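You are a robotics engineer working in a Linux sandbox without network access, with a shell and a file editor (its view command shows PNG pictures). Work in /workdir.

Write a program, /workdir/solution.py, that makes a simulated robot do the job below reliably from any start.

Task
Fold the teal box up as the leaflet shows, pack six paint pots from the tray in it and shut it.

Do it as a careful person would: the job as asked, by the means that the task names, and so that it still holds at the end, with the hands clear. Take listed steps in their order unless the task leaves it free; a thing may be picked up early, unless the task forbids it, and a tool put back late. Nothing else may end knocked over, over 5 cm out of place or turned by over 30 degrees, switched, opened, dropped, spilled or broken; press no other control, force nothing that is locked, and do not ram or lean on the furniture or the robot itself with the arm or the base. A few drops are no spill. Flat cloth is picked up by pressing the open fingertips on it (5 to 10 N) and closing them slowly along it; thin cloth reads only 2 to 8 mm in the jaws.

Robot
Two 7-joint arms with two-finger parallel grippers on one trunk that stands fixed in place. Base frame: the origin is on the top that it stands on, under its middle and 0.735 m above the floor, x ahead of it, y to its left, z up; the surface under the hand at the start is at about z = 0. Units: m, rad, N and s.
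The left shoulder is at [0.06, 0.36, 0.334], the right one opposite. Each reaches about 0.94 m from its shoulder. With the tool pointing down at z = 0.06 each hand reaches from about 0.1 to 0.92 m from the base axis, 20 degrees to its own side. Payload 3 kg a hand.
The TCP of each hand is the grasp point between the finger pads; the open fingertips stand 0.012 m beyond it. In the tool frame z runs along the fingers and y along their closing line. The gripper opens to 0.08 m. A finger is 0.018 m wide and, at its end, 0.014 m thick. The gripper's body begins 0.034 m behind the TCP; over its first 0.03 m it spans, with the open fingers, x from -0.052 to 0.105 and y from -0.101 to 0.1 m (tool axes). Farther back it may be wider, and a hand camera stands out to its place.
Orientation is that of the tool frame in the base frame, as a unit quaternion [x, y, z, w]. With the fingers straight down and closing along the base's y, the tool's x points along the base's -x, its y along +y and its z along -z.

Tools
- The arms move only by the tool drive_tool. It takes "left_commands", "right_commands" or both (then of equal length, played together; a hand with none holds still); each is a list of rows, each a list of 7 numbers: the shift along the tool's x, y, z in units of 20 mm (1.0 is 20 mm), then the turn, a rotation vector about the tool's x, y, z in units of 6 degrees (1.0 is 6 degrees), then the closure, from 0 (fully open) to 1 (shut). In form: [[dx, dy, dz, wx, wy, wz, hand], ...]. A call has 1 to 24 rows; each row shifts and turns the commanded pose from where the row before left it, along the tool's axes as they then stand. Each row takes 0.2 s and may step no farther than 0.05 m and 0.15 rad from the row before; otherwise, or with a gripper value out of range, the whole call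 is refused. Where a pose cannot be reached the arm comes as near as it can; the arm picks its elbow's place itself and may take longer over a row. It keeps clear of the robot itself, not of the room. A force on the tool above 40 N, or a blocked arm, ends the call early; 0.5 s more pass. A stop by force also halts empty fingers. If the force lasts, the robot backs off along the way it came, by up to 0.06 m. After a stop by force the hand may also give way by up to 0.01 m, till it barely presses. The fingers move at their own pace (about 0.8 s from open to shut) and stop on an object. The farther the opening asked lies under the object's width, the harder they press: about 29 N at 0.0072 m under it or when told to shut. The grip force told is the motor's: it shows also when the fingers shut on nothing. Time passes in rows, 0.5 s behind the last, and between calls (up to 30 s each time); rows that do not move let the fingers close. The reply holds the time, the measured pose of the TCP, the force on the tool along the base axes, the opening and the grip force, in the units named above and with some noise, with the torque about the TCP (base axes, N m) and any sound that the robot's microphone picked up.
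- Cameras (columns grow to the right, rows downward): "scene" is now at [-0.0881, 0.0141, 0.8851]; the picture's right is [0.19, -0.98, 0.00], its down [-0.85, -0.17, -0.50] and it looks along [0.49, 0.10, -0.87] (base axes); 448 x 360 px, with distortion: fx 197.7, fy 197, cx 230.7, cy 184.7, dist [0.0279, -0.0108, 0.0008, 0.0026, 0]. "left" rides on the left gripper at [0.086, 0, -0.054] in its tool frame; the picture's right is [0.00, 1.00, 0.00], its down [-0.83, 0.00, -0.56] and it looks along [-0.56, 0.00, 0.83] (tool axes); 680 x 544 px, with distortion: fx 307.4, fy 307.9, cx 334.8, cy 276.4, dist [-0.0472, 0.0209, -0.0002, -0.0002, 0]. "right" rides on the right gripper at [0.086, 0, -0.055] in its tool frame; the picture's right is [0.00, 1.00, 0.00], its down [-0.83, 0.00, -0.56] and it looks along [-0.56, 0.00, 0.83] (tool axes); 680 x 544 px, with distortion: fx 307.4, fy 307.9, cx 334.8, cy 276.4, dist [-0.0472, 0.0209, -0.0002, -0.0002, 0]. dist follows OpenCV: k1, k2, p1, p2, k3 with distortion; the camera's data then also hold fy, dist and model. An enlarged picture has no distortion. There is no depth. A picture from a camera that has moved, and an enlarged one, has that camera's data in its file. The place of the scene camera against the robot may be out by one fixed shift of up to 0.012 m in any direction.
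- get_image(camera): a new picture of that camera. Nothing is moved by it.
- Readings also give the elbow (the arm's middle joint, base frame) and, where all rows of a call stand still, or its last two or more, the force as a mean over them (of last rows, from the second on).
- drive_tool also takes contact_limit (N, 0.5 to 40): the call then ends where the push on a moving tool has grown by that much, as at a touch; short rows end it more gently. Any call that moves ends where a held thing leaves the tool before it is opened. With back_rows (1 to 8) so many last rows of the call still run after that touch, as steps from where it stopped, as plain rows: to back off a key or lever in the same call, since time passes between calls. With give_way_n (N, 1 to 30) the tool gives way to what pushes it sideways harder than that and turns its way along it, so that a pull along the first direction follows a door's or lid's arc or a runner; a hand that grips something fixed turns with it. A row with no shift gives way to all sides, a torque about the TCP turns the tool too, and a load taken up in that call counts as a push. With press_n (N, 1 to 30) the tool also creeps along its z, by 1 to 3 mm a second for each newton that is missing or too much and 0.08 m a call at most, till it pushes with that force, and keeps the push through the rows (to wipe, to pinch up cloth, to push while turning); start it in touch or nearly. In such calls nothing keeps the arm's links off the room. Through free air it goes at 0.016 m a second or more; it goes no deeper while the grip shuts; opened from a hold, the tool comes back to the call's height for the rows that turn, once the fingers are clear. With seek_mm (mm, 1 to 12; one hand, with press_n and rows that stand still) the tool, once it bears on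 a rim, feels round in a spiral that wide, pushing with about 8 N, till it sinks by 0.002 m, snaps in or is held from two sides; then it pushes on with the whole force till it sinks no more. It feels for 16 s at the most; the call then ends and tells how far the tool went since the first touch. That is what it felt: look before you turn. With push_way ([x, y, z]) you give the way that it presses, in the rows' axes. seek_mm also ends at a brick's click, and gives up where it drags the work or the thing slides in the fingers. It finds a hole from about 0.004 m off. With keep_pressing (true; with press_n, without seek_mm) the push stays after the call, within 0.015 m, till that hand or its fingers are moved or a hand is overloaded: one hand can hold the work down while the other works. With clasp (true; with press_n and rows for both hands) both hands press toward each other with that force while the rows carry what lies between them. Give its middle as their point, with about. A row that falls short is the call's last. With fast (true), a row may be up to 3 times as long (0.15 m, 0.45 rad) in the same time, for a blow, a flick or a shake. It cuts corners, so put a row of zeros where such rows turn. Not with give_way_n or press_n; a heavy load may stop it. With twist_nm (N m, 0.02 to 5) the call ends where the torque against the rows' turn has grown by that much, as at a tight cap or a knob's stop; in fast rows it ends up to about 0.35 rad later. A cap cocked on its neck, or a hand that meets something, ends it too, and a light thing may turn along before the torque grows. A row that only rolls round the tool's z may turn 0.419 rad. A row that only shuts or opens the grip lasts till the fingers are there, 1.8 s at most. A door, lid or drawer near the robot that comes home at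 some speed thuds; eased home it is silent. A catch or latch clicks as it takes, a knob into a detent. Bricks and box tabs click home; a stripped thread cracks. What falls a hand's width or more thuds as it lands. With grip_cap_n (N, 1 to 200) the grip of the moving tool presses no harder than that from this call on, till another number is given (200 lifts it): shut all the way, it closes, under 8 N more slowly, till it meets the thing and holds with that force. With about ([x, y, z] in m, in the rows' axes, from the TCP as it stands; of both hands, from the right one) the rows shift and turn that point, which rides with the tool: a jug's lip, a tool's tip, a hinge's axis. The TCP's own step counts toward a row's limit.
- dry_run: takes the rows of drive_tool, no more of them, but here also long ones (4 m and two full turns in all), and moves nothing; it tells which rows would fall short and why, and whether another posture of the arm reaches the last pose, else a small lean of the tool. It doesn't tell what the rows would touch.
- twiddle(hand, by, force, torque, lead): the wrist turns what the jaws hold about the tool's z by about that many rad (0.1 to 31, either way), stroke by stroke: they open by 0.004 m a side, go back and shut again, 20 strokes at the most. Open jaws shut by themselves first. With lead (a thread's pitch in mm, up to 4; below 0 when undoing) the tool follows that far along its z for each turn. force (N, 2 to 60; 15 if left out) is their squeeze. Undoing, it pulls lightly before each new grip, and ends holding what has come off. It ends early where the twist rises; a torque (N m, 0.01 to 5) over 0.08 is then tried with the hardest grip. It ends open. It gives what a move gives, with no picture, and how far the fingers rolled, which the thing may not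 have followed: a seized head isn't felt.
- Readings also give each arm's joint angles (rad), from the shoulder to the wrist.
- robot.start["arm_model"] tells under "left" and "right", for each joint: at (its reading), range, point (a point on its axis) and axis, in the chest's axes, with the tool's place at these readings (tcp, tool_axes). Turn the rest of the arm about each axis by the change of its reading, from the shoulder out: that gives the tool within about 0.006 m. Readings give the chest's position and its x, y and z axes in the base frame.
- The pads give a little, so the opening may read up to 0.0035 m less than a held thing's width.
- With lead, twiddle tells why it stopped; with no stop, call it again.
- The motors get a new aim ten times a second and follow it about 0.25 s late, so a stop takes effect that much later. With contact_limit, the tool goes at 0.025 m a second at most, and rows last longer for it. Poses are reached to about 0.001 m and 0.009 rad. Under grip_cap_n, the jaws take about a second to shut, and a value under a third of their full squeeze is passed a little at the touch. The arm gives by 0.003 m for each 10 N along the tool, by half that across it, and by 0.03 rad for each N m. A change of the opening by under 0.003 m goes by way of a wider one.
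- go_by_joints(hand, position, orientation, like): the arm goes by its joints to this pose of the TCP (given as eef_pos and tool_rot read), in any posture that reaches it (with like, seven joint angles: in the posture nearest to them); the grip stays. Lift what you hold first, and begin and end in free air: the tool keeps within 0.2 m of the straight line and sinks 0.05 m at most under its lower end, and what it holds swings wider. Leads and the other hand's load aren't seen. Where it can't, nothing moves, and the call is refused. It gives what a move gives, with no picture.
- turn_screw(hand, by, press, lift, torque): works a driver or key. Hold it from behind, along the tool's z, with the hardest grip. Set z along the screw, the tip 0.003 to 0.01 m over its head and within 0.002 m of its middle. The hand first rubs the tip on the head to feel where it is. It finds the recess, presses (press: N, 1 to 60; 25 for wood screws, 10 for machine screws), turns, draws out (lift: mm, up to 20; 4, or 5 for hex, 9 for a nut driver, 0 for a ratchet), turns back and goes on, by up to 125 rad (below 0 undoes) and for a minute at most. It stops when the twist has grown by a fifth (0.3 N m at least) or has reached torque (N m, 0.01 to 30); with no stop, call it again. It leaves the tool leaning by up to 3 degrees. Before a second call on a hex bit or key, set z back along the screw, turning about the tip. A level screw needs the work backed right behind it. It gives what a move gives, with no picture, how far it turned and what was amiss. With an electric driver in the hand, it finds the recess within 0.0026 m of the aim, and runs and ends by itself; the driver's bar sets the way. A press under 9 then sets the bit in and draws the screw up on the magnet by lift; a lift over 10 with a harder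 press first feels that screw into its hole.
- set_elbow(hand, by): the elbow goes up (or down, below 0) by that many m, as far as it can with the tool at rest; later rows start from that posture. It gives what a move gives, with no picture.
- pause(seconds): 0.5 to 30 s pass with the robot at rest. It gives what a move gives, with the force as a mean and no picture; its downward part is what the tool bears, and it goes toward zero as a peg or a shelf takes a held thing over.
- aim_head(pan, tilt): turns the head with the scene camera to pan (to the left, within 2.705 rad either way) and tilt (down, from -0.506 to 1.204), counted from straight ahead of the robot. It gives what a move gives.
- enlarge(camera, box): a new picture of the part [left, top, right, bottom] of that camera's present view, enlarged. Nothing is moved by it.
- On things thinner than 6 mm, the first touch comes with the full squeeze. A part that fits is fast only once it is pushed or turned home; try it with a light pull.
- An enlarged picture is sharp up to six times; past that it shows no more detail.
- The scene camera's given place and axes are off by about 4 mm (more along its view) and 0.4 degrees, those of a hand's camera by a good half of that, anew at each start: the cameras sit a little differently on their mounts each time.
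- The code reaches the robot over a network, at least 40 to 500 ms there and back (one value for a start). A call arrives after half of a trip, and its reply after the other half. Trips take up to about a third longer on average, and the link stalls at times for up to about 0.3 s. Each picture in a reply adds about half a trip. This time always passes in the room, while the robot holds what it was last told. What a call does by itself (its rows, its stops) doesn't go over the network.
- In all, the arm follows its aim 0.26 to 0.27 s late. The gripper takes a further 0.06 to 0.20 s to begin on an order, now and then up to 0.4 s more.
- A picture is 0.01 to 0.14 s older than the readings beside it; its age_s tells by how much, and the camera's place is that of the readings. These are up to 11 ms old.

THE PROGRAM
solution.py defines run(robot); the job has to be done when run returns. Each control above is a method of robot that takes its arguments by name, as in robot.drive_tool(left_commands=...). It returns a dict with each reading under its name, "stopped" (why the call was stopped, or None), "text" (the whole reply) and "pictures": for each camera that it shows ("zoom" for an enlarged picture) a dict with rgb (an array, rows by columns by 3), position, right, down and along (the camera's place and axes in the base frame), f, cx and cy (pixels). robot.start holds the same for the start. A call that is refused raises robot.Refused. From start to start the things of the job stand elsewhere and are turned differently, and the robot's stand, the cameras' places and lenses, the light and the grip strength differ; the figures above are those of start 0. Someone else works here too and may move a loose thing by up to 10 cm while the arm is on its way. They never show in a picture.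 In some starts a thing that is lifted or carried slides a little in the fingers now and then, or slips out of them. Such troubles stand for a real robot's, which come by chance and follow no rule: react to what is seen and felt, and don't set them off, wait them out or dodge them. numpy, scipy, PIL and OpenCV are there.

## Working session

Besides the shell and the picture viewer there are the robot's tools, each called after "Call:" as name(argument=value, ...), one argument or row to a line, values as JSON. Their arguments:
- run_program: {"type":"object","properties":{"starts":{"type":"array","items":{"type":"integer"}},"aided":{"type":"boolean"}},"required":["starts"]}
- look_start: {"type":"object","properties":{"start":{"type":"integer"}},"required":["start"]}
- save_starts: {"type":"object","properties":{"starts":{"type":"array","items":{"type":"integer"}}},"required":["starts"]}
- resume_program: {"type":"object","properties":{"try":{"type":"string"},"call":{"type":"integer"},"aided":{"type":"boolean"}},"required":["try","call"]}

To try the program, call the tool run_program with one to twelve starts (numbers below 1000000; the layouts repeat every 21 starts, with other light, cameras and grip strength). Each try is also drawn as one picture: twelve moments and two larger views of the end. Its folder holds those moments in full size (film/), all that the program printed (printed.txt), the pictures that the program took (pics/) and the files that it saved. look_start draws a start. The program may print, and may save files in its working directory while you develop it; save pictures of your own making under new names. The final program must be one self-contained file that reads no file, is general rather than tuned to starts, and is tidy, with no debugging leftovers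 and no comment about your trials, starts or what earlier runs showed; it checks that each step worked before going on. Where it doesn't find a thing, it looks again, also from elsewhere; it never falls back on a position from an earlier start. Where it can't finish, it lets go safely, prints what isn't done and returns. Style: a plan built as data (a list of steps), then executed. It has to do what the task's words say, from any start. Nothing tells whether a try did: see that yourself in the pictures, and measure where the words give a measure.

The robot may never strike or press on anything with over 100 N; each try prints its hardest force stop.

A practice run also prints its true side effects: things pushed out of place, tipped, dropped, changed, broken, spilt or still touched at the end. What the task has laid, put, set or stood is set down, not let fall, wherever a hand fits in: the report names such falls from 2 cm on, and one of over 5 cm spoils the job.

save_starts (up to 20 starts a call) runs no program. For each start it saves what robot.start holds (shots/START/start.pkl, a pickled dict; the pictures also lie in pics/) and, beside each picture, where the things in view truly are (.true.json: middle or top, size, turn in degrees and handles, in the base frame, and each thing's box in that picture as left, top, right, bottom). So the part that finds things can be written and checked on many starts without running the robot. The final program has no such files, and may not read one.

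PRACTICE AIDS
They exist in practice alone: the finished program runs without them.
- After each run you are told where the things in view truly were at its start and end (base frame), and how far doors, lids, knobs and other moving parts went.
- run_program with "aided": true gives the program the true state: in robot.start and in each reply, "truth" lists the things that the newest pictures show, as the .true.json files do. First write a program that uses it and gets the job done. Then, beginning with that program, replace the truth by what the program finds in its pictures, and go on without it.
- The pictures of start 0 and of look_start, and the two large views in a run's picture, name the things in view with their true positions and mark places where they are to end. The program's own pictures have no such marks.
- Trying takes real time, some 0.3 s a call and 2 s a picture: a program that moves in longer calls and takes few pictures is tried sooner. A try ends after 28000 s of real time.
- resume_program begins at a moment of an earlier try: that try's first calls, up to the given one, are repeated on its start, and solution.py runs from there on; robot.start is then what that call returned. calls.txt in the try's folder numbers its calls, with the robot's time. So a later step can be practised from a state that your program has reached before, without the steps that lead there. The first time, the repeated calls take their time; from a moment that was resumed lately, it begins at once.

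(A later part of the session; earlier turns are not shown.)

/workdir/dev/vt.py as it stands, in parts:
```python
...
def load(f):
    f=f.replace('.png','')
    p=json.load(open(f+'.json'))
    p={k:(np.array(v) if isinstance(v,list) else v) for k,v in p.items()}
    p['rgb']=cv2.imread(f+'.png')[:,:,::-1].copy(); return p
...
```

```bash
cd /workdir && cat src/70_moves.py
```

```text
# ---------------------------------------------------------------- the ways to make each move

AS_IT_IS = [{}]
HOVER = 85                      # height of the fingertips between moves
SKIM = 0.7                      # their height over the table when they catch a flat edge
EAR_TURN = 143                  # degrees to which pinching jaws can turn an ear
POT_GRASP = 12                  # how far they reach down a pot
POT_RELEASE = 45                # the gap to which they open inside the box
POT_CARRY = 95                  # height of a pot's lid on its way into the box
PACKING = [(-27, 39, 160), (-51, 2, 110), (-6, 1, 46), (-30, -36, 167), (40, 19, 120), (30, -24, 15)]


def spring_back(degrees):
    """Where a crease comes to rest after it was folded so far."""
    return max(0.0, 0.6 * (degrees - 15))


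def above(p, height=HOVER + TIP):
    return np.array([p[0], p[1], height])


def lean_cost(lean):
    return 0.5 * (length(lean) / 30) ** 2


def hold_paths(area, states, rng, height=CARD, count=1500):
    """A fingertip presses somewhere on a rectangle of level card, clear of the panels in all the given states."""
    paths = []
    for _ in range(count):
        spot = np.append(rng.uniform(*area), height)
        lean = heading(rng.uniform(0, 360)) * rng.uniform(0, 32)
        R = pointing_down(rng.uniform(0, 360), lean)
        gap = WIDE_OPEN if abs(R[2, 1]) > 0.1 and rng.random() < 0.5 else 0
        p = spot - fingertip(R, -UP, gap)
        down = [Way(above(p, p[2] + HOVER), R, gap, folds=AS_IT_IS), Way(p + 30 * UP, R, gap, folds=AS_IT_IS),
                Way(p + 10 * UP, R, gap), Way(p + 3 * UP, R, gap, 0.02)]
        paths.append(Path([down, [Way(p, R, gap, folds=states)]], lean_cost(lean), False))
    return paths


def brace_paths(box):
    """The two fingertips come down on the two back ears and close, which draws both sides upright."""
    paths = []
    y = 73.2 + 45 * np.cos(np.radians(np.mean([box.folds[side + " back ear"] for side in HANDS])))
    for half, lean in itertools.product((0, 180), (0, 8, 15, 22, 30)):
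        R = pointing_down(half, lean * Y)

        def at(z, gap, **more):
            return Way(np.array([0, y, z]) - TIP * R[:, 2], R, gap, **more)

        down = [at(HOVER, 80, folds=AS_IT_IS), at(63, 80)] + [at(z, gap, speed=0.012) for z, gap in np.linspace((54, 80), (41, 42), 10)]
        paths.append(Path([down, [at(43, 42, folds=AS_IT_IS)]], lean_cost(2 * lean * Y)))
    return paths


def on_arc(panel, angle, radius, along, under):
    """A point at a radius from a flat-lying hinge, so far under the middle plane of the panel folded by angle."""
    R = turn(np.cross(panel.out, UP), angle)
    return panel.hinge + along * np.cross(panel.out, UP) + R @ (radius * panel.out - under * UP)


def facing(panel, skews, side_leans, out_leans):
    """Tool axes whose closing line points about across a hinge, each with its cost."""
    for half, skew, side, out in itertools.product((0, 180), skews, side_leans, out_leans):
        lean = side * np.cross(panel.out, UP) + out * panel.out
        yield pointing_down(bearing(panel.out) + half + skew, lean), lean_cost(lean) + 0.2 * bool(skew)


def places_along(name):
    return (-55, -25, 0, 25, 55) if "side" in name else (-15, 0, 15)


def pry_paths(name, to=65, bite=8):
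    """A fingertip bites the free edge of a flat panel and leads it up around its hinge."""
    panel, paths = PANELS[name], []
    for (R, cost), along in itertools.product(facing(panel, (0,), (0, -15, 15, -28, 28), (0,)), places_along(name)):
        edge = fingertip(R, -panel.out - 0.5 * UP)
        under = CARD / 2 - SKIM - edge[2] + fingertip(R, -UP)[2]
        low, free = (on_arc(panel, a, panel.reach + r, along, under) - edge for a, r in ((0, 7), (to - 15, 12)))
        down = [Way(above(low), R, folds=AS_IT_IS), Way(low + 10 * UP, R), Way(low + 2.5 * UP, R, 0, 0.02)]
        lift = [Way(on_arc(panel, a, panel.reach - bite, along, under) - edge, R, 0, 0.04 if a else 0.012,
                    [{name: a}] if a == to else None) for a in np.linspace(0, to, 10)]
        leave = [Way(free, R, 0, 0.05), Way(above(free), R, folds=AS_IT_IS)]
        paths.append(Path([down, [Way(low, R, 0, 0.005, AS_IT_IS)], lift[:1], lift[1:], leave], cost + (along / 80) ** 2))
    return paths


def sweep_paths(box, name, to):
    """A fingertip gets behind a half-raised panel, folds it well past upright and lets it come back."""
    panel, start, paths = PANELS[name], box.folds[name], []
    for (R, cost), along in itertools.product(facing(panel, (0, 45, 90, 135), (0, -22, 22), (0, 15)), places_along(name)):
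        edge = fingertip(R, -panel.out - UP)

        def at(angle):
            if angle < 90:
                return on_arc(panel, angle, panel.reach, along, CARD / 2) - 10 * UP - edge
            return on_arc(panel, angle, panel.reach - 10, along, CARD / 2) - edge

        first, last = at(start) + 14 * panel.out, at(spring_back(to) - 12)
        down = [Way(above(first), R, folds=AS_IT_IS), Way(first, R, folds=AS_IT_IS)]
        fold = [Way(at(a), R, 0, 0.05 if i < 11 else 0.015, [{name: a}] if i in (6, 12) else None)
                for i, a in enumerate(np.linspace(start, to, 13))]
        back = [Way(at(a), R, 0, 0.06) for a in np.linspace(to, spring_back(to) - 12, 6)[1:]]
        paths.append(Path([down, fold, back, [Way(above(last + 10 * panel.out), R)]], cost))
    return paths


def ear_paths(box, name, to=EAR_TURN):
    """The jaws pinch an upright ear from above and turn it around its hinge."""
    panel, paths = PANELS[name], []
    start, rest = box.folds.get(name, 0), spring_back(to)
    for half, lean in itertools.product((0, 180), (0, -12, 12)):
        def at(angle, gap, height=28, **more):
            R = turn(UP, angle * np.sign(panel.hinge[0] * panel.hinge[1]))
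            tool = R @ pointing_down(half, lean * panel.out)
            return Way(above(panel.hinge + 46 * R @ panel.out, height) - TIP * tool[:, 2], tool, gap, **more)

        down = [at(start, 56, HOVER, folds=AS_IT_IS), at(start, 56, folds=AS_IT_IS)]
        fold = [at(a, 0, folds=[{name: a}] if i % 4 == 3 else None) for i, a in enumerate(np.linspace(start, to, 25)[1:])]
        back = [at(a, 0) for a in np.linspace(to, rest, 11)[1:]]
        paths.append(Path([down, fold + back, [at(rest, 24, HOVER, folds=[{name: rest}])]], lean_cost(lean * X)))
    return paths


def clamp_paths(name):
    """The open jaws straddle a side and clamp its back ear flat against it, so that the ear stays in for good."""
    paths = []
    for half, lean in itertools.product((0, 180), (0, -15, 15, -28, 28)):
        R = pointing_down(half, lean * Y)

        def at(y, gap, z=30, **more):
            return Way(np.array([PANELS[name].hinge[0], y, z]) - TIP * R[:, 2], R, gap, **more)

        down = [at(110, 78, z, folds=AS_IT_IS) for z in (HOVER, 30)]
        fold = [at(y, gap, speed=0.05) for y, gap in ((58, 78), (52, 66), (47, 54), (43, 42), (40, 30), (38, 20), (38, 11))]
        fold[-1] = fold[-1]._replace(folds=[{name: 170}])
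        paths.append(Path([down, fold, fold[-2::-1] + [at(88, 78), at(88, 78, HOVER, folds=AS_IT_IS)]], lean_cost(lean * Y)))
    return paths


def rolled(*degrees):
    return dict(zip(("front wall", "wall top", "inner wall"), degrees))


FRONT_UP = [    # leading edge of the fingertip (y, z) and the folds of the front's three creases
    (-180, 12, (0, 0, 25)), (-163, 38, (6, 6, 40)), (-138, 61, (20, 10, 50)), (-118, 70, (30, 10, 58)),
    (-100, 77, (45, 10, 58)), (-77, 80, (62, 10, 58)), (-55, 78, (78, 10, 58)), (-37, 73, (91, 10, 58))]
ROLL_OVER = [   # tip of the inner finger's pad (y, z), gap between the pads and the folds
    (-152, 66, 36, (31, 0, 42)), (-114, 80, 36, (51, 4, 58)), (-72, 80, 36, (75, 8, 66)), (-54, 70, 36, (88, 9, 72)),
    (-48, 59, 36, (91, 11, 78)), (-46, 44, 36, (91, 13, 106)), (-48, 33, 33, (91, 16, 116)), (-53, 24, 27, (91, 25, 120)),
    (-59, 17, 21, (91, 45, 115)), (-63, 16, 17, (91, 60, 110)), (-66, 16, 13, (90, 80, 97))]


def front_paths():
    """A fingertip gets behind the raised inner wall and pushes the whole front up against the ears."""
    paths = []
    for (R, cost), x in itertools.product(facing(PANELS["front wall"], (0, 90), (0, -15, 15), (0, 12, 24)), (-15, 0, 15)):
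        def at(y, z, **more):
            return Way(np.array([x, y, z]) - fingertip(R, Y - UP), R, **more)

        down = [at(-196, z, folds=AS_IT_IS) for z in (HOVER, 10)]
        push = [at(y, z, speed=0.05, folds=[rolled(*folds)] if i % 2 else None) for i, (y, z, folds) in enumerate(FRONT_UP)]
        paths.append(Path([down, push, [at(-70, 84, speed=0.07), at(-140, 84, speed=0.07), at(-150, 115, folds=AS_IT_IS)]], cost))
    return paths


def roll_paths():
    """One finger pushes the inner wall over the ears and down, while the other backs the front wall."""
    paths = []
    for (R, cost), x in itertools.product(facing(PANELS["front wall"], (0,), (0,), (0,)), (-12, 0, 12)):
        def at(y, z, gap, **more):
            return Way(np.array([x, y - gap / 2, z]) - TIP * R[:, 2], R, gap, **more)

        down = [at(-185, z, 36, folds=AS_IT_IS) for z in (110, 56)]
        over = [at(y, z, gap, speed=0.04 if i < 3 else 0.02, folds=None if i % 3 else [rolled(*folds)])
                for i, (y, z, gap, folds) in enumerate(ROLL_OVER)]
        paths.append(Path([down, over], cost + abs(x) / 100))
    return paths


def raise_paths(to=68):
    """The jaws pinch a standing wing and swing the lid up around the foot of the back wall."""
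    paths, hinge = [], PANELS["back wall"].hinge
    for x, y, half, lean in itertools.product((-79.5, 79.5), (200, 220), (0, 180), (26, 34, 42)):
        tool = pointing_down(half, lean * Y)

        def at(angle, gap, back=0, **more):
            R = turn(X, angle)
            return Way(hinge + R @ ((x, y, 33) - back * tool[:, 2] - hinge), R @ tool, gap, 0.08, **more)

        rest = spring_back(to)
        down = [at(0, 40, back, folds=AS_IT_IS) for back in (70, 0)]
        up = [at(a, 0, folds=[{"back wall": a}] if i % 6 == 5 else None) for i, a in enumerate(np.linspace(0, to, 19)[1:])]
        back = [at(a, 0) for a in np.linspace(to, rest, 9)[1:]]
        paths.append(Path([down, up + back, [at(rest, 30, 70, folds=[{"back wall": rest}])]], abs(lean - 34) / 40))
    return paths


def lid_folds(swing):
    """How a swing of the lid from flat (0) to shut (180) is shared between its two creases."""
    back = np.interp(swing, (0, 30, 85, 115, 180), (0, 30, 76, 89, 90))
    return {"back wall": back, "lid": swing - back, "lid flap": 90}


def steady_paths(rng, count=700):
    """A fingertip presses on top of the front wall, from well in front so that the lid can come down."""
    paths = []
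    for _ in range(count):
        lean = heading(rng.uniform(-150, -30)) * rng.uniform(15, 55)
        R = pointing_down(rng.uniform(0, 360), lean)
        p = np.array([rng.uniform(-66, 66), RIM_Y, RIM_HEIGHT]) - fingertip(R, -UP)
        down = [Way(p + 60 * UP, R, folds=AS_IT_IS), Way(p + 10 * UP, R), Way(p + 3 * UP, R, 0, 0.02)]
        paths.append(Path([down, [Way(p, R, folds=[lid_folds(148)])]], lean_cost(lean / 2)))
    return paths


def shut_paths(box):
    """The rear finger pushes the lid over and down, and the front finger tucks the flap in behind the front wall."""
    paths, start = [], box.folds["back wall"] + box.folds.get("lid", 0)
    for x, half, side in itertools.product((-30, -15, 0, 15, 30), (90, 270), (0, -10, 10, -20, 20)):
        def at(swing, gap, off=(0, 0, 0), speed=0.07, checked=False):
            R, t = Box(0, 0, 0, lid_folds(swing)).frames()["lid"]
            tip = R @ (x, 270.5, 0) + t - np.interp(swing, (25, 60, 100), (10, 20, 33)) * (UP if swing < 90 else R @ Y)
            tool = pointing_down(half, side * X + np.interp(swing, (30, 130, 156, 167, 176), (28, 12, -10, -10, 4)) * Y)
            p = tip + off - TIP * tool[:, 2] - gap / 2 * tool[:, 1] * np.sign(tool[1, 1])
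            return Way(p, tool, gap, speed, [lid_folds(swing)] if checked else None)

        down = [at(start, 70, off=(0, 16, z), checked=True) for z in (90, 0)]
        over = [at(a, 70, checked=i % 4 == 0) for i, a in enumerate(np.linspace(start, 135, 13))] + [at(148, 50)]
        shut = [at(a, gap, speed=0.02, checked=a in (156, 167, 180))
                for a, gap in ((156, 30), (162, 30), (167, 30), (171, 40), (176, 56), (180, 56))]
        paths.append(Path([down, over, shut], lean_cost(side * X) + abs(x) / 200))
    return paths


def next_spot(packed, rng):
    """Where the next pot goes and the jaws' bearing there, in the roomiest packing of all that are still to come."""
    jaws, tips = corners(finger_blocks(POT_RELEASE)) * (1, 1, 0), finger_blocks(POT_RELEASE)[[0, 3]]

    def gaps(spots):
        places, found = [np.append(place[:2], 0) for place in packed], []
        for x, y, closing in spots.reshape(-1, 3):
            place, R = np.array([x, y, 0]), turn(UP, closing - 90)
            others = np.reshape(places, (-1, 3)) - place
            found += [INSIDE - abs(place + jaws @ R.T).max(0)[:2], INSIDE - POT_RADIUS - 8 - abs(place[:2]),
                      length(others) - 2 * POT_RADIUS - 1, *(block_distance(others @ R, *tip) - POT_RADIUS for tip in tips)]
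            places.append(place)
        return np.concatenate(found)

    def improved(spots):
        return optimize.minimize(lambda v: -v[-1], np.append(spots, 0), method="SLSQP", options={"maxiter": 30, "ftol": 0.01},
                                 constraints={"type": "ineq", "fun": lambda v: gaps(v[:-1]) - v[-1]}).x[:-1]

    best = improved(PACKING[len(packed):])
    for _ in range(15):
        if gaps(best).min() < 2:
            guess = rng.uniform((-50, -38, 0), (50, 38, 180), (POTS - len(packed), 3))
            best = max(best, improved(guess), key=lambda spots: gaps(spots).min())
    return best[:3]


def pack_paths(lid, spot):
    """The jaws take a pot by its lid, lift it just over the walls and set it down on its spot in the box."""
    paths, goal = [], np.array([*spot[:2], CARD + POT_HEIGHT])
    for take, put, lean, gap in itertools.product(range(0, 360, 20), spot[2] + np.array([0, 180]), (0, -10, 10), (60, 48)):
        def at(top, closing, gap, speed=0.12, folds=AS_IT_IS):
            R = pointing_down(closing) @ turn(Y, lean)
            return Way(top - POT_GRASP * UP - TIP * R[:, 2], R, gap, speed, folds)

        start, end, twist = above(lid, POT_CARRY), above(goal, POT_CARRY), wrap(put - take)
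        across = [at(start + s * (end - start), take + s * twist, 2 * POT_RADIUS) for s in (0, 0.33, 0.67, 1)]
        paths.append(Path([[at(start, take, gap), at(lid, take, gap, 0.06)],
                           across + [at(goal + 10 * UP, put, 2 * POT_RADIUS, 0.06, None)],
                           [at(goal, put, POT_RELEASE, 0.01)], [at(end, put, POT_RELEASE, folds=None)]],
                          lean_cost(3 * lean * X) + abs(twist) / 400 + (60 - gap) / 12, False))
    return paths


def taken_along(boxes, way):
    """A tool pose that goes along with the box to each of its later places, in the frame of the first."""
    return [way._replace(p=boxes[0].local(box.world(way.p)), R=boxes[0].axes.T @ box.axes @ way.R) for box in boxes[1:]]


def drag_paths(boxes, rng, count=500):
    """Both open fingertips press on flat card and take it through a series of places.

    The table rubs at the corners of the panel pressed on, so the card turns along best under tips near those.
    """
    first, last = boxes[0], boxes[-1]
    flat = [PANELS[name].outline[:, :2] for name, (R, _) in first.frames().items() if R[2, 2] > 0.999 and len(PANELS[name].outline) == 4]
    low, high = np.array([np.sort(outline, axis=0)[1:3] for outline in flat]).swapaxes(0, 1)
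    twist, paths = np.radians(abs(last.place[2] - first.place[2])), []
    while len(paths) < count:
        R, p = pointing_down(rng.uniform(0, 360)), np.append(rng.uniform(low.min(0), high.max(0)), CARD)
        tips = p + np.outer((-1, 1), R[:, 1]) * (WIDE_OPEN + FINGER_THICKNESS) / 2
        inside = np.minimum(tips[:, None, :2] - low, high - tips[:, None, :2]).min(2)
        if inside.max(1).min() < 12:
            continue
        on = inside.argmax(1)
        spread = ((tips[:, :2] - low[on]) * (high[on] - tips[:, :2])).sum(1) * twist ** 2
        slip = np.mean(spread / (spread + (length(last.world(tips) - first.world(tips)) / MM) ** 2 + 1))
        lean = rng.choice((0, 0, -20, 20))
        R = R @ turn(Y, lean)
        p = p - fingertip(R, -UP)
        down = [Way(above(p), R, WIDE_OPEN, folds=AS_IT_IS), Way(p + 10 * UP, R, WIDE_OPEN),
                Way(p + 3 * UP, R, WIDE_OPEN, 0.02, AS_IT_IS)]
        paths.append(Path([down, taken_along(boxes, Way(p, R, WIDE_OPEN, 0.014, AS_IT_IS))], 5 * slip + lean_cost(lean * X), False))
    return paths


def carry_paths(boxes):
    """The jaws pinch a standing wall and slide the box through a series of places."""
    first, paths = boxes[0], []
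    walls = [PANELS[name] for name in ("left side", "right side") if first.folds.get(name, 0) > 55]
    if first.folds.get("wall top", 0) > 70:
        walls.append(PANELS["front wall"]._replace(hinge=-73.2 * Y))
    for wall, along in itertools.product(walls, (-30, 0, 30)):
        for R, cost in facing(wall, (0,), (0, -18, 18), (0,)):
            p = above(wall.hinge + along * np.cross(wall.out, UP), 28) - TIP * R[:, 2]
            down = [Way(q, R, 56, folds=AS_IT_IS) for q in (above(p), p)]
            slide = taken_along(boxes, Way(p, R, 0, 0.07, AS_IT_IS))
            paths.append(Path([down, slide, taken_along(boxes, Way(above(p), R, 40, folds=AS_IT_IS))[-1:]], cost))
    return paths
```

```bash
cd /workdir && cat src/80_job.py src/90_plan.py
```

```text
# ---------------------------------------------------------------- the job

HOLD_FORCE, DRAG_FORCE, LIGHT_FORCE, BRACE_FORCE = 25, 15, 15, 12
ARM_STIFFNESS = 2400                    # N/m
PRIED = 14                              # degrees from which a finger gets behind a panel
WORKBENCH = (0.18, -0.05, -130), (0.46, 0.34, 40)        # the range of places at which the box is worked on
BASE_AREA, FLAT_AREA = ((-68, -60), (68, 62)), ((-66, -170), (66, 258))


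class Job:
    def __init__(self, robot):
        self.rig = Rig(robot)
        chest = np.array(robot.start["chest position"])
        self.arms = {hand: Arm(robot.start["arm_model"][hand], chest) for hand in HANDS}
        self.room = Room([arm.points[0] for arm in self.arms.values()])
        self.planner = Planner(self.arms, self.room)
        self.rng = np.random.default_rng(0)
        self.box, self.holding = None, None

    # ------------------------------------------------------------ getting the arms about

    def obstacles(self):
        return np.vstack([self.box.raised_points(), self.room.pot_points()])

    def routes(self, legs, direct):
        """Routes for a series of (hand, joints, gap), one arm moving at a time; None if one of them is blocked."""
        q, found = {hand: self.rig.joints(hand) for hand in HANDS}, []
        for hand, goal, gap in legs:
            if length(goal - q[hand]) < 0.02:
                continue
            route = self.planner.route(hand, q[hand], goal, q[OTHER[hand]], self.obstacles(),
                                       max(gap, self.rig.gap[hand]), self.rng, direct)
            if route is None:
                return None
            found += [(hand, via) for via in route]
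            q[hand] = goal
        return found

    def travel(self, legs):
        """Bring one arm or both to their postures, with the other out of the way first if need be."""
        asides = [[]] + [[(hand, self.planner.parked[hand], 0)] for hand in HANDS if not self.holding]
        refusals = 0
        for aside, order in itertools.product([[]] + asides, itertools.permutations(legs)):
            moves = self.routes(aside + list(order), direct=not refusals) if refusals < 3 else None
            if moves is not None:
                if all(self.rig.swing(hand, self.arms[hand], q) for hand, q in moves):
                    return True
                refusals += 1
        return False

    def begin(self, *options):
        legs = [(option.hand, option.q[0], option.path.legs[0][0].gap) for option in options]
        idle = OTHER[options[0].hand]
        if len(options) == 1 and self.planner.berth(options[0], self.rig.joints(idle)) < 0.04:
            legs.insert(0, (idle, self.planner.parked[idle], 0))
        if not self.travel(legs):
            return False
        for option in options:
            gap = option.path.legs[0][0].gap
            if gap != self.rig.gap[option.hand]:
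                self.rig.grip(option.hand, gap)
        return True

    def let_go(self):
        if self.holding:
            hand, self.holding = self.holding, None
            self.rig.lift(hand, HOVER * MM)

    def better_place(self, works, holds):
        """The nearby place for the box at which a move is easiest."""
        boxes = [self.box.moved(place) for place in self.rng.uniform(*WORKBENCH, (1500, 3))]
        boxes = sorted((box for box in boxes if self.room.card_distance(box.points()[::3]).min() > 0.015), key=self.box.gone)
        few = [[paths[i] for i in self.rng.permutation(len(paths))[:count]] for paths, count in ((works, 40), (holds, 200))]
        costs = [next(self.planner.choices(box, *few), [np.inf])[0] + 4 * self.box.gone(box) for box in boxes[:160:4]]
        if min(costs, default=np.inf) == np.inf:
            raise Failed("out of the arms' reach")
        return boxes[4 * np.argmin(costs)].place

    def ready(self, works, holds=(), force=HOLD_FORCE, places=3):
        """Have one hand hold the card and the other stand at the start of a path, with the box moved if need be."""
        for attempt in range(places):
            if attempt:
                self.move_box(self.better_place(works, holds))
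            for _, *options in self.planner.choices(self.box, works, holds):
                if self.begin(*options):
                    self.check_unmoved()
                    if holds:
                        self.holding = options[0].hand
                        self.follow(self.holding, options[0].path.legs[0], rest=1)
                        self.rig.press(self.holding, force)
                    return options[-1].hand, options[-1].path.legs
        raise Failed("out of the arms' reach")

    def follow(self, hand, ways, **options):
        self.rig.drive(hand, self.box.placed(ways), **options)

    def check_unmoved(self):
        planned = self.box
        self.look()
        if self.box.gone(planned) > 0.015:
            raise Failed("the box is not where it was")

    def check_pinch(self, hand):
        if not CARD / 2 < self.rig.opening(hand) < 4 * CARD:
            raise Failed("the jaws do not hold the card")

    def check_fold(self, name, expected, least):
        self.let_go()
        self.box.folds[name] = expected
        self.look(name)
        if self.box.folds[name] < least:
            raise Failed(f"the {name} stands at only {self.box.folds[name]:.0f} degrees")

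    # ------------------------------------------------------------ moving the box

    def bring(self, *place):
        self.move_box(self.room.settle(self.box.moved(place)))

    def move_box(self, goal):
        for _ in range(8):
            if self.box.gone(self.box.moved(goal)) < 0.015:
                return
            boxes = [self.box.moved(place) for place in self.room.slide(self.box, goal)]
            (self.carry if carry_paths(boxes) else self.drag)(boxes)
            self.look()
        raise Failed("the box does not follow the hand")

    def drag(self, boxes):
        gone = np.cumsum([a.gone(b) for a, b in zip(boxes, boxes[1:])])
        boxes = boxes[:1 + np.searchsorted(gone, 1.1 * gone[-1] / np.ceil(gone[-1] / 0.17))]
        hand, (down, along) = self.ready(drag_paths(boxes, self.rng), places=1)
        self.follow(hand, down, rest=1)
        self.rig.press(hand, DRAG_FORCE)
        self.follow(hand, along, press_n=DRAG_FORCE, push_way=self.rig.downward(hand))
        self.rig.lift(hand, HOVER * MM)
        self.box = boxes[-1]

    def carry(self, boxes):
        hand, (down, slide, leave) = self.ready(carry_paths(boxes), places=1)
        self.lead(hand, down, slide, leave)
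        self.box = boxes[-1]

    def lead(self, hand, down, along, leave):
        """Pinch the card, take it along some ways and let it go."""
        self.follow(hand, down)
        self.rig.grip(hand, 0)
        self.check_pinch(hand)
        self.follow(hand, along, rest=1)
        self.check_pinch(hand)
        self.rig.grip(hand, leave[0].gap)
        self.follow(hand, leave)

    # ------------------------------------------------------------ folding

    def skim(self, hand, ways):
        """Go down to just over the table, and correct the height by what the arm reads."""
        self.follow(hand, ways, rest=1)
        for _ in range(3):
            miss = ways[-1].p[2] * MM - self.rig.pose(hand)[0][2]
            if abs(miss) < 0.3 * MM:
                break
            self.rig.shift(hand, 0.8 * miss * UP, rest=1)

    def pry(self, name, area):
        holds = hold_paths(area, [{name: 35}, {name: 65}], self.rng)
        hand, (down, low, bite, lift, leave) = self.ready(pry_paths(name), holds)
        self.follow(hand, down, rest=1)
        self.skim(hand, low)
        self.follow(hand, bite, rest=2)
        self.follow(hand, lift + leave)
        self.check_fold(name, spring_back(55), PRIED)

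    def fold_up(self, name, to, pry_area, sweep_area):
        if self.box.folds.get(name, 0) < PRIED:
            self.pry(name, pry_area)
        holds = hold_paths(sweep_area, [{name: a} for a in np.linspace(self.box.folds[name], to, 6)], self.rng)
        hand, (down, fold, back, leave) = self.ready(sweep_paths(self.box, name, to), holds)
        self.follow(hand, down + fold, rest=2)
        self.follow(hand, back + leave)
        self.check_fold(name, spring_back(to), spring_back(to) - 10)

    def turn_ear(self, name):
        holds = hold_paths(FLAT_AREA, [{name: a} for a in range(0, 151, 30)], self.rng)
        hand, legs = self.ready(ear_paths(self.box, name), holds)
        self.lead(hand, *legs)
        self.check_fold(name, spring_back(EAR_TURN), 55)

    def raise_front(self):
        holds = hold_paths(((-50, 0), (50, 55)), [rolled(91, 10, 58)], self.rng)
        hand, (down, push, leave) = self.ready(front_paths(), holds)
        self.follow(hand, down + push, rest=2)
        self.follow(hand, leave)
        self.box.folds["inner wall"] = spring_back(65)
        self.check_fold("front wall", spring_back(91), 35)

    def roll_in(self):
        hand, (down, over) = self.ready(roll_paths(), brace_paths(self.box), BRACE_FORCE)
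        self.rig.heard = ""
        self.follow(hand, down + over)
        self.rig.bear(hand, [10] * 7 + [14] * 5, 26)
        self.rig.gap[self.holding] = 47
        for force in (18, 22, 26, 18, 22, 26):
            if "click" not in self.rig.heard:
                self.rig.press(self.holding, BRACE_FORCE)
                self.seat_tabs(hand, force)
        self.rig.grip(hand, 36)
        self.rig.lift(hand, HOVER * MM)
        if "click" not in self.rig.heard:
            raise Failed("the tabs did not click into their slots")
        self.box.folds.update({name: 90 for name in PANELS if "side" in name or "front" in name}, **rolled(90, 88, 92))
        self.check_fold("front wall", 90, 80)

    def seat_tabs(self, hand, force):
        """With the palm on the wall, the jaws squeeze the tabs over their slots and then open to let them drop in."""
        inward = self.box.axes[:, 1]
        ease = np.clip((self.rig.force(hand) @ inward + 5) / ARM_STIFFNESS, -3 * MM, 3 * MM)
        self.rig.bear(hand, [14] * 4 + [0] * 7, force, ease * inward, grip_cap_n=26)
        self.rig.bear(hand, [0] * 8, 30)
        self.rig.bear(hand, [0] * 12, None, -3 * MM * UP)
        self.rig.bear(hand, [20] * 10, 29, grip_cap_n=200)

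    def clamp_ear(self, name):
        hand, (down, fold, leave) = self.ready(clamp_paths(name), hold_paths(BASE_AREA, AS_IT_IS, self.rng), LIGHT_FORCE)
        self.follow(hand, down + fold, rest=3)
        self.follow(hand, leave)
        self.check_fold(name, spring_back(170), 80)

    def raise_lid(self):
        holds = hold_paths(((-65, RIM_Y), (65, RIM_Y)), AS_IT_IS, self.rng, RIM_HEIGHT)
        hand, legs = self.ready(raise_paths(), holds, LIGHT_FORCE)
        self.lead(hand, *legs)
        self.check_fold("back wall", 22, 12)

    # ------------------------------------------------------------ packing and shutting

    def pack(self, count):
        """Put pots into the box until so many are in it."""
        self.look_at_pots()
        for _ in range(POTS):
            packed = [self.box.local(pot) for pot in self.room.pots if self.box.holds(pot)]
            if len(packed) >= count:
                return
            self.pack_one(next_spot(packed, self.rng))
            self.look()
            self.look_at_pots()
        raise Failed("the pots do not stay in the box")

    def reach_pot(self, spot):
        loose = [pot for pot in self.room.pots if not self.box.holds(pot)]
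        for pot in sorted(loose, key=lambda pot: length(pot - self.box.origin)):
            for _, option in self.planner.choices(self.box, pack_paths(self.box.local(pot), spot), spare=pot):
                if self.begin(option):
                    return pot, option.hand, option.path.legs
        raise Failed("no pot is within reach")

    def pack_one(self, spot):
        pot, hand, (down, across, settle, leave) = self.reach_pot(spot)
        down = self.box.placed(down + across[:1])
        self.check_unmoved()
        self.look_at_pots()
        shift = min((other - pot for other in self.room.pots), key=length)
        if length(shift) > 0.012:
            raise Failed("the pot is not where it was")
        hover, low, lifted = (way._replace(p=way.p + shift) for way in down)
        self.rig.drive(hand, [hover, low], rest=1)
        self.rig.grip(hand, 0)
        for ways in ([lifted], self.box.placed(across[1:])):
            self.check_pot(hand)
            self.rig.drive(hand, [way._replace(gap=0) for way in ways])
        self.check_pot(hand)
        self.follow(hand, [settle[0]._replace(gap=0)], contact_limit=5)
        self.rig.grip(hand, POT_RELEASE)
        self.follow(hand, leave)
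        self.moved_pot(pot + shift, self.box.world((*spot[:2], CARD + POT_HEIGHT)))

    def moved_pot(self, old, new):
        self.room.pots = sorted(self.room.pots, key=lambda pot: length(pot - old))[1:] + [new]

    def check_pot(self, hand):
        if abs(self.rig.opening(hand) - 2 * POT_RADIUS) > 6:
            raise Failed("the jaws do not hold the pot")

    def shut(self):
        hand, (down, over, shut) = self.ready(shut_paths(self.box), steady_paths(self.rng), BRACE_FORCE)
        self.follow(hand, down + over)
        self.holding = None
        for way_out in ((0, -0.002, 0.012), (0, -0.04, 0)):
            self.rig.shift(OTHER[hand], self.box.axes @ way_out)
        self.follow(hand, shut)
        self.rig.press(hand, LIGHT_FORCE)
        self.rig.lift(hand, HOVER * MM)
        self.box.folds.update({"back wall": 90, "lid flap": 90})
        self.check_fold("lid", 90, 84)


# ---------------------------------------------------------------- the plan

Step = namedtuple("Step", "title action args", defaults=((),))

PLAN = [
    Step("find the box, the pots and the leaflet", "survey"),
    Step("bring the blank within reach of both hands", "bring", (0.30, 0.19, -15)),
    Step("fold up the left side", "fold_up", ("left side", 142, ((-55, -35), (30, 35)), ((-20, -62), (65, 62)))),
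    Step("fold up the right side", "fold_up", ("right side", 142, ((-30, -35), (55, 35)), ((-60, -62), (20, 62)))),
    Step("turn in the left front ear", "turn_ear", ("left front ear",)),
    Step("turn in the right front ear", "turn_ear", ("right front ear",)),
    Step("bring the back ears and the front within reach", "bring", (0.355, 0.20, -2)),
    Step("turn in the left back ear", "turn_ear", ("left back ear",)),
    Step("turn in the right back ear", "turn_ear", ("right back ear",)),
    Step("lift the edge of the inner wall", "pry", ("inner wall", ((-40, -40), (40, 120)))),
    Step("raise the front wall", "raise_front"),
    Step("roll the inner wall over the ears and click its tabs in", "roll_in"),
    Step("bring the lid within reach", "bring", (0.225, 0.095, -42)),
    Step("fold up the right wing", "fold_up", ("right lid wing", 170, *[((-60, 150), (20, 250))] * 2)),
    Step("fold up the left wing", "fold_up", ("left lid wing", 170, *[((-20, 150), (60, 250))] * 2)),
    Step("fold up the flap", "fold_up", ("lid flap", 115, *[((-45, 135), (45, 225))] * 2)),
    Step("bring the box between the arms", "bring", (0.37, 0.12, -2)),
    Step("crease the left back ear", "clamp_ear", ("left back ear",)),
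    Step("crease the right back ear", "clamp_ear", ("right back ear",)),
    Step("raise the back wall", "raise_lid"),
    *(Step(f"pack pot {count}", "pack", (count,)) for count in range(1, POTS + 1)),
    Step("shut the lid", "shut"),
]
```

```bash
cd /workdir && cat dev/x.py dev/harness.py dev/go.sh dev/mk.py dev/lg.sh
```

```text
def shut(j):
    r=j.rig
    h,(down,over,shut)=j.ready(shut_paths(j.box),steady_paths(j.rng),12)
    box=j.box; j.cams=(OTHER[h],)
    def L():
        j.look(); j.box=box
    j.follow(h,down+over[:4]); L(); j.follow(h,over[4:9]); L(); j.follow(h,over[9:]); L()
    o=OTHER[h]; j.holding=None; r.shift(o,j.box.axes@(0,-0.002,0.012)); r.shift(o,j.box.axes@(0,-0.04,0)); L(); j.mark('half')
    for w in shut: j.follow(h,[w]); L()
    r.press(h,15); L(); r.lift(h,0.02); L(); r.lift(h,0.06); L()
    if hasattr(j,'spy'): j.spy.pause(seconds=20); L()
def main(j): j.steps(15,-1); shut(j)


# ---- dev harness
import pickle,os,time,traceback
np.set_printoptions(suppress=True,precision=3,linewidth=200)
MOM=False; _LOG=None; T0=time.time()
def log(*a):
    global _LOG
    if _LOG is None: _LOG=open('log.txt','w')
    print(*a,file=_LOG,flush=True)
SHORT={n:''.join(w[0] for w in n.split()).upper() for n in PANELS}; SHORT.update({'lid':'LID','lid flap':'FLAP'})
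class Spy:
    def __init__(s,robot,start): s.r=robot; s.start=start; s.Refused=robot.Refused; s.n=N0; s.job=None
    def __getattr__(s,name):
        def call(**kw):
            s.n+=1; j=s.job
            try: r=getattr(s.r,name)(**kw)
            except s.Refused as e:
                pickle.dump((s.n,name,kw,str(e)),open('rec.pkl','ab')); log(s.n,'REFUSED',name,e); raise
            pickle.dump((s.n,name,kw,{k:v for k,v in r.items() if k!='pictures'}),open('rec.pkl','ab'))
            if name in('drive_tool','go_by_joints') and j and j.box:
                h=kw.get('hand') or ('left' if 'left_commands' in kw else 'right'); B=j.box.axes
                f=lambda h:np.round(np.array(r.get(h+'_mean force',r[h+'_force']))@B,1)
                ex=[l for l in r['text'].split('\n') if not l.startswith(('time','left_','right_','chest','head','left joints','right joints','stops so'))]
                if name=='go_by_joints': log('%d t%.0f %s swing dq=%.2f'%(s.n,r['time'],h[0],abs(np.array(r[h+'_joint angles'])-kw['like']).max()),*ex)
                else: log('%d t%.0f %s'%(s.n,r['time'],h[0]),np.round(j.box.local(np.array(r[h+'_eef_pos'])),1),'F',f(h),'M',np.round(np.array(r.get(h+'_mean moment',r[h+'_moment']))@B,2) if MOM else '','o%.1f'%(r[h+'_opening']*1000),'h%.0f'%f(OTHER[h])[2],*ex)
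            return r
        return call
def project_(p,P):
    d=np.asarray(P,float)-p['position']; z=d@p['along']
    return np.array([p['cx']+p['f']*(d@p['right'])/z,p['cy']+p['f']*(d@p['down'])/z])
class TruthJob(Job):
    def __init__(s,robot):
        st=dict(robot.start)
        if 'arm_model' not in st: st['arm_model']=MODEL
        if 'left_eef_pos' not in st: st.update(robot.pause(seconds=0.5))
        s.spy=Spy(robot,st); super().__init__(s.spy); s.spy.job=s
        s.box=None
        if STATE: s.box=Box(*STATE['place'],STATE['folds']); s.room.leaflet=np.array(STATE['leaflet']); s.room.tray=np.array(STATE['tray']); s.room.pots=[np.array(p) for p in STATE['pots']]; s.sp=s.spy.get_image(camera='scene')['pictures']['scene']
        else: fill_room(s.room,st['truth']); s.eat(st); s.sp=st['pictures']['scene']
    def eat(s,r):
        out=[]
        for t in r.get('truth') or []:
            if t['name']=='teal box': s.box=Box(*t['centre'][:2],t['yaw'],s.box.folds if s.box else {}); out.append('@%s%s'%(s.box.place,' tilt%d'%t['tilt'] if t['tilt'] else ''))
        for t in r.get('truth') or []:
            if t['name'][9:] in PANELS and 'now' in t:
                n=t['name'][9:]; a=t['now'] if abs(t['now'])>1.5 else 0
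                if abs(a-s.shown.get(n,0))>1.2: out.append('%s=%.0f'%(SHORT[n],a)); s.shown[n]=a
                s.box.folds[n]=a
        for t in r.get('truth') or []:
            if t['name']=='paint pot':
                p=np.r_[t['centre'][:2],0.031]; s.moved_pot(p,p)
                if t['tilt']>3: out.append('POT TILT %s'%t)
        if out and out!=[s.last]: log('    T',*out)
        s.last=out[0] if out else s.last
    shown={}; cams=HANDS; last=None
    def look(s,*a,at=(0,65,20),w=75):
        for c in s.cams: s.eat(s.spy.get_image(camera=c))
        u,v=project_(s.sp,s.box.world(at)); s.eat(s.spy.enlarge(camera='scene',box=[int(u-w),int(v-w*0.8),int(u+w),int(v+w*0.8)]))
    def begin(s,*options):
        for o in options:
            w=o.path.legs[1][0]; R=w.R
            log('  opt %s c%.2f p%s cam%.0f lean%s gap%d'%(o.hand[0],o.cost,np.round(w.p[:2]),bearing(R[:,0]),np.round(np.degrees(-R[:2,2])),w.gap))
        return super().begin(*options)
    def mark(s,tag):
        log('==',tag,'call',s.spy.n,'real %.0f cpu %.0f'%(time.time()-T0,time.process_time()))
        with open('states.txt','a') as f: print(repr((s.spy.n,dict(place=s.box.place.tolist(),folds={k:float(v) for k,v in s.box.folds.items()},leaflet=s.room.leaflet.tolist(),tray=s.room.tray.tolist(),pots=[p.tolist() for p in s.room.pots]))),file=f)
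    def survey(s): s.rise(); s.look()
    def steps(s,a,b=None):
        for k,st in list(enumerate(PLAN))[a:b]: getattr(s,st.action)(*st.args); s.mark('%d %s'%(k,st.title))
    def look_at_pots(s):
        u,v=project_(s.sp,np.r_[s.room.tray[:2],0]); w=45; s.eat(s.spy.enlarge(camera='scene',box=[int(u-w),int(v-w*0.8),int(u+w),int(v+w*0.8)]))
        log('   pots',np.round(s.box.local(np.array(s.room.pots))[:,:2]).tolist())
    def rise(s):
        for h in HANDS:
            p,R=s.rig.aim[h]
            if p[2]<0.31: s.rig.shift(h,(0.31-p[2])*UP)
        s.park()
    def park(s): s.let_go(); assert s.travel([(h,s.planner.parked[h],0) for h in HANDS])
def run(robot):
    try: main(TruthJob(robot))
    except Exception: log(traceback.format_exc()[-500:])
#!/bin/bash
# go.sh START [run call]: mock, then build; a failed mock leaves a program that does nothing
cd /workdir; set -o pipefail
if python3 dev/mock.py dev/x.py "$@" 2>&1 | tail -${T:-8}; then python3 dev/mk.py dev/x.py $2 $3; else echo 'def run(robot): pass' > solution.py; fi; date +%T
# usage: mk.py exp.py [runprefix call]
import sys,glob,pickle,os
os.chdir('/workdir')
s=''.join(open(f).read() for f in sorted(glob.glob('src/*.py')))
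state=None; n0=0
if len(sys.argv)>2:
    n0=int(sys.argv[3]); S=dict(eval(l) for l in open(glob.glob('runs/'+sys.argv[2]+'*')[0]+'/states.txt')); state=S[min(S,key=lambda k:abs(k-n0))]
s+='\nMODEL=%r\nSTATE=%r\nN0=%d\n'%(pickle.load(open('shots/0/start.pkl','rb'))['arm_model'],state,n0)
s+=open('dev/truthroom.py').read()+open('dev/harness.py').read()+open(sys.argv[1]).read()
open('solution.py','w').write(s)
#!/bin/bash
cd /workdir; d=$(ls -d runs/${1}* | tail -1); echo $d $(date +%T); cat $d/log.txt | grep -v 'swing dq=0.0[0-9]$' | grep -v '^ *[~^]*$' | grep -v '^ *T$' | sed "s/  */ /g; s/\[ /[/g; s/ \]/]/g; s/'//g; s/\. / /g; s/\.\]/]/g" | cut -c1-260
```

```bash
cd /workdir && ls runs | tail -15; ls my | head -50; dev/lg.sh 054 | tail -40; python3 - <<'E'
import json,glob
f=glob.glob('shots/11/pics/*scene.true.json')[0]
for t in json.load(open(f)): print(t)
E
```

```text
048_start11
049_start11
050_start11
051_start11
052_start11
053_start11
054_start11
055_start11
056_start11
057_start11
058_start11
059_start11
060_start11
061_start11
062_start11
a.jpg
a.png
b.png
m.jpg
sceneA.png
sceneB.png
418 t800 l [31.6 -44.4 97.9] F [-0.4 -0 0.9] M o30.1 h-1
 T @[0.371 0.124 -3] FLAP=114 LID=72
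 T @[0.371 0.124 -3]
 T @[0.371 0.124 -3]
422 t802 l [30.8 -46.9 89.3] F [-0.6 -1.3 1.4] M o30.0 h1
 T @[0.371 0.125 -3] FLAP=110 LID=77
 T @[0.371 0.125 -3]
 T @[0.371 0.125 -3]
426 t804 l [30.9 -52.7 83] F [0.1 0.3 1.5] M o40.1 h0
 T @[0.371 0.122 -4] FLAP=97 LID=81
 T @[0.371 0.122 -4]
 T @[0.371 0.122 -4]
430 t806 l [32 -60.4 77.5] F [-0.5 -0.2 -0.1] M o56.2 h-0
 T @[0.372 0.118 -5] FLAP=94 LID=85
 T @[0.372 0.118 -5]
 T @[0.372 0.118 -5]
434 t808 l [31.6 -61 69.1] F [-1 -0.4 2.3] M o56.2 h-0
 T @[0.372 0.118 -5] FLAP=90 LID=90
 T @[0.372 0.118 -5]
 T @[0.372 0.118 -5]
438 t810 l [31.5 -61 64.2] F [-1.5 0.4 7.5] M o56.2 h0
 T @[0.372 0.118 -5] LID=92
 T @[0.372 0.118 -5]
 T @[0.372 0.118 -5]
442 t812 l [31.7 -61.2 78.8] F [0.6 0.5 1.1] M o56.2 h0
 T @[0.372 0.117 -5] LID=88
 T @[0.372 0.117 -5]
 T @[0.372 0.117 -5]
446 t814 l [32.1 -60.4 140.1] F [0.2 -0.4 1] M o56.2 h0
 T @[0.372 0.114 -6] LID=64
 T @[0.372 0.114 -6]
 T @[0.372 0.114 -6]
Traceback (most recent call last):
 File "solution.py", line 1203, in run
 try: main(TruthJob(robot))
 File "solution.py", line 1214, in main
 r.press(h,15); L(); r.lift(h,0.02); L(); r.lift(h,0.06); L()
 File "solution.py", line 1210, in L
 j.look(); assert box.gone(j.box)<0.02; j.box=box
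AssertionError
time_s
things
```

```bash
cd /workdir && dev/lg.sh 062 | tail -22; ls runs/054_start11 runs/054_start11/pics | head -60
```

```text
543 t912 l [-229 -337.4 93.1] F [0.6 -0.8 0.7] M o37.9 h0
544 t917 l [29.5 -22 39.7] F [0.1 0.3 -0.3] M o36.5 h0
545 t919 l [28.9 -21.6 30.5] F [0.2 -0.2 -0.3] M o36.5 h-0
546 t920 l [28.9 -21.4 30.4] F [0.2 -0.2 -0.2] M o44.9 h0
547 t922 l [28.9 -21.8 94.4] F [-0.4 0.3 -0.1] M o44.9 h1
 pots [[-6.0, -0.0], [40.0, 18.0], [-29.0, -37.0], [-26.0, 37.0], [-52.0, 1.0], [30.0, -25.0]]
== 25 pack pot 6 call 551 real 496 cpu 20
 opt r c0.42 p[-58 -84] cam-132 lean[-29 -20] gap0
 opt l c0.71 p[34 235] cam-2 lean[10 27] gap70
556 t935 l [33.7 250.7 172.1] F [-0.1 0.2 -0.2] M o70.5 h-0
560 t938 r [-57.4 -82.9 73.1] F [0.2 -0.2 0.5] M o0.0 h0
561 t939 r [-57.4 -82.7 68.6] F [0.4 -0.8 6.7] M o0.0 h-0
562 t944 l [34.9 185.6 155.9] F [1.4 10.6 7.9] M o72.0 h12
 T @[0.372 0.12 -3] FLAP=47 LID=12
565 t948 l [33.3 42.9 184.1] F [-0.3 1.4 0.1] M o70.5 h12
 T @[0.372 0.12 -3] FLAP=57 LID=16
568 t951 l [33.6 -36.5 142.1] F [-1.2 4.7 13.7] M o61.1 h6 stopped in row 10 (left hand): the force on the tool passed its limit at 47 N (the readings are from after the stop); the commanded pose is now the measured one
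ol(**{hand + "_commands": rows[i:i + 24]}, **options),
 may_stop="contact_limit" in options)
 File "solution.py", line 427, in take
 raise Failed(reply["stopped"])
<run_path>.Failed: stopped in row 10 (left hand): the force on the tool passed its limit at 47 N (the readings are from after the stop); the commanded pose is now the measured one
runs/054_start11:
calls.txt
film
film.png
log.txt
pics
printed.txt
rec.pkl
solution.py
states.txt

runs/054_start11/pics:
460_zoom.json
460_zoom.png
461_scene.json
461_scene.png
470_left.json
470_left.png
471_right.json
471_right.png
472_zoom.json
472_zoom.png
475_left.json
475_left.png
476_right.json
476_right.png
477_zoom.json
477_zoom.png
479_left.json
479_left.png
480_right.json
480_right.png
481_zoom.json
481_zoom.png
483_left.json
483_left.png
484_right.json
484_right.png
485_zoom.json
485_zoom.png
487_left.json
487_left.png
488_right.json
488_right.png
489_zoom.json
489_zoom.png
491_left.json
491_left.png
492_right.json
492_right.png
493_zoom.json
493_zoom.png
495_left.json
495_left.png
496_right.json
496_right.png
498_zoom.json
498_zoom.png
500_left.json
500_left.png
```

```bash
cd /workdir && python3 - <<'E'
import json,glob
f=glob.glob('shots/11/pics/*scene.true.json')[0]
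for t in json.load(open(f))['things']: print(t)
E
ls runs | head -8; ls runs/001*/pics runs/002*/pics | head -30; tail -30 runs/054_start11/printed.txt; cat runs/054_start11/states.txt | cut -c1-30
```

```text
{'name': 'teal box', 'centre': [0.196, 0.149, 0.002], 'size': [0.168, 0.153, 0.003], 'yaw': -61.0, 'tilt': 0, 'foot_top_z': [0.0, 0.003], 'box': [200, 166, 240, 201]}
{'name': 'paint pot', 'centre': [0.165, -0.119, 0.018], 'size': [0.038, 0.038, 0.027], 'yaw': -57.0, 'tilt': 0, 'foot_top_z': [0.004, 0.031], 'box': [267, 196, 276, 204]}
{'name': 'teal box inside', 'top': [0.197, 0.15, 0.003], 'size': [0.141, 0.116], 'yaw': -61.0}
{'name': 'paint pot', 'centre': [0.257, -0.151, 0.018], 'size': [0.038, 0.038, 0.027], 'yaw': -55.0, 'tilt': 0, 'foot_top_z': [0.004, 0.031], 'box': [276, 180, 285, 188]}
{'name': 'paint pot', 'centre': [0.101, -0.149, 0.018], 'size': [0.038, 0.038, 0.027], 'yaw': -85.0, 'tilt': 0, 'foot_top_z': [0.004, 0.031], 'box': [271, 209, 280, 218]}
{'name': 'paint pot', 'centre': [0.13, -0.21, 0.018], 'size': [0.038, 0.038, 0.027], 'yaw': -71.0, 'tilt': 0, 'foot_top_z': [0.004, 0.031], 'box': [285, 207, 294, 215]}
{'name': 'paint pot', 'centre': [0.193, -0.181, 0.018], 'size': [0.038, 0.038, 0.027], 'yaw': -83.0, 'tilt': 0, 'foot_top_z': [0.004, 0.031], 'box': [281, 192, 290, 202]}
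{'name': 'paint pot', 'centre': [0.228, -0.09, 0.018], 'size': [0.038, 0.038, 0.027], 'yaw': -69.0, 'tilt': 0, 'foot_top_z': [0.004, 0.031], 'box': [264, 182, 272, 191]}
{'name': 'folded blue t-shirt', 'centre': [0.326, -0.467, 0.031], 'size': [0.215, 0.244, 0.021], 'yaw': -89.0, 'tilt': 0, 'foot_top_z': [0.019, 0.043], 'box': [327, 162, 372, 199]}
{'name': 'folded green t-shirt', 'centre': [0.328, -0.463, 0.01], 'size': [0.215, 0.244, 0.021], 'yaw': -91.0, 'tilt': 0, 'foot_top_z': [-0.002, 0.022], 'box': [323, 162, 330, 202]}
{'name': 'box leaflet', 'centre': [0.641, 0.166, 0.133], 'size': [0.42, 0.193, 0.265], 'yaw': -101.0, 'tilt': 0, 'foot_top_z': [0.0, 0.265], 'box': [196, 55, 284, 139]}
{'name': 'teal box right lid wing', 'centre': [0.421, 0.161, 0.002], 'handles': [[0.439, 0.153, 0.002]], 'moves': 'turns', 'axis': [-0.87, -0.49, 0.0], 'pivot': [0.409, 0.177, 0.002], 'now': 0.0, 'shut_open': [90.0, 0.0], 'box': [221, 138, 232, 157]}
{'name': 'teal box right back ear', 'centre': [0.338, 0.103, 0.002], 'handles': [[0.355, 0.117, 0.002]], 'moves': 'turns', 'axis': [0.49, -0.87, 0.0], 'pivot': [0.313, 0.089, 0.002], 'now': 0.0, 'shut_open': [90.0, 0.0], 'box': [229, 155, 240, 167]}
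002_start1
003_start0
004_start2
005_start2
006_start2
007_start2
008_start2
009_start14
runs/002_start1/pics:
000_left.json
000_left.png
000_right.json
000_right.png
000_scene.json
000_scene.png
(413, {'place': [0.37, 0.12, -ls: cannot access 'runs/001*/pics': No such file or directory
```

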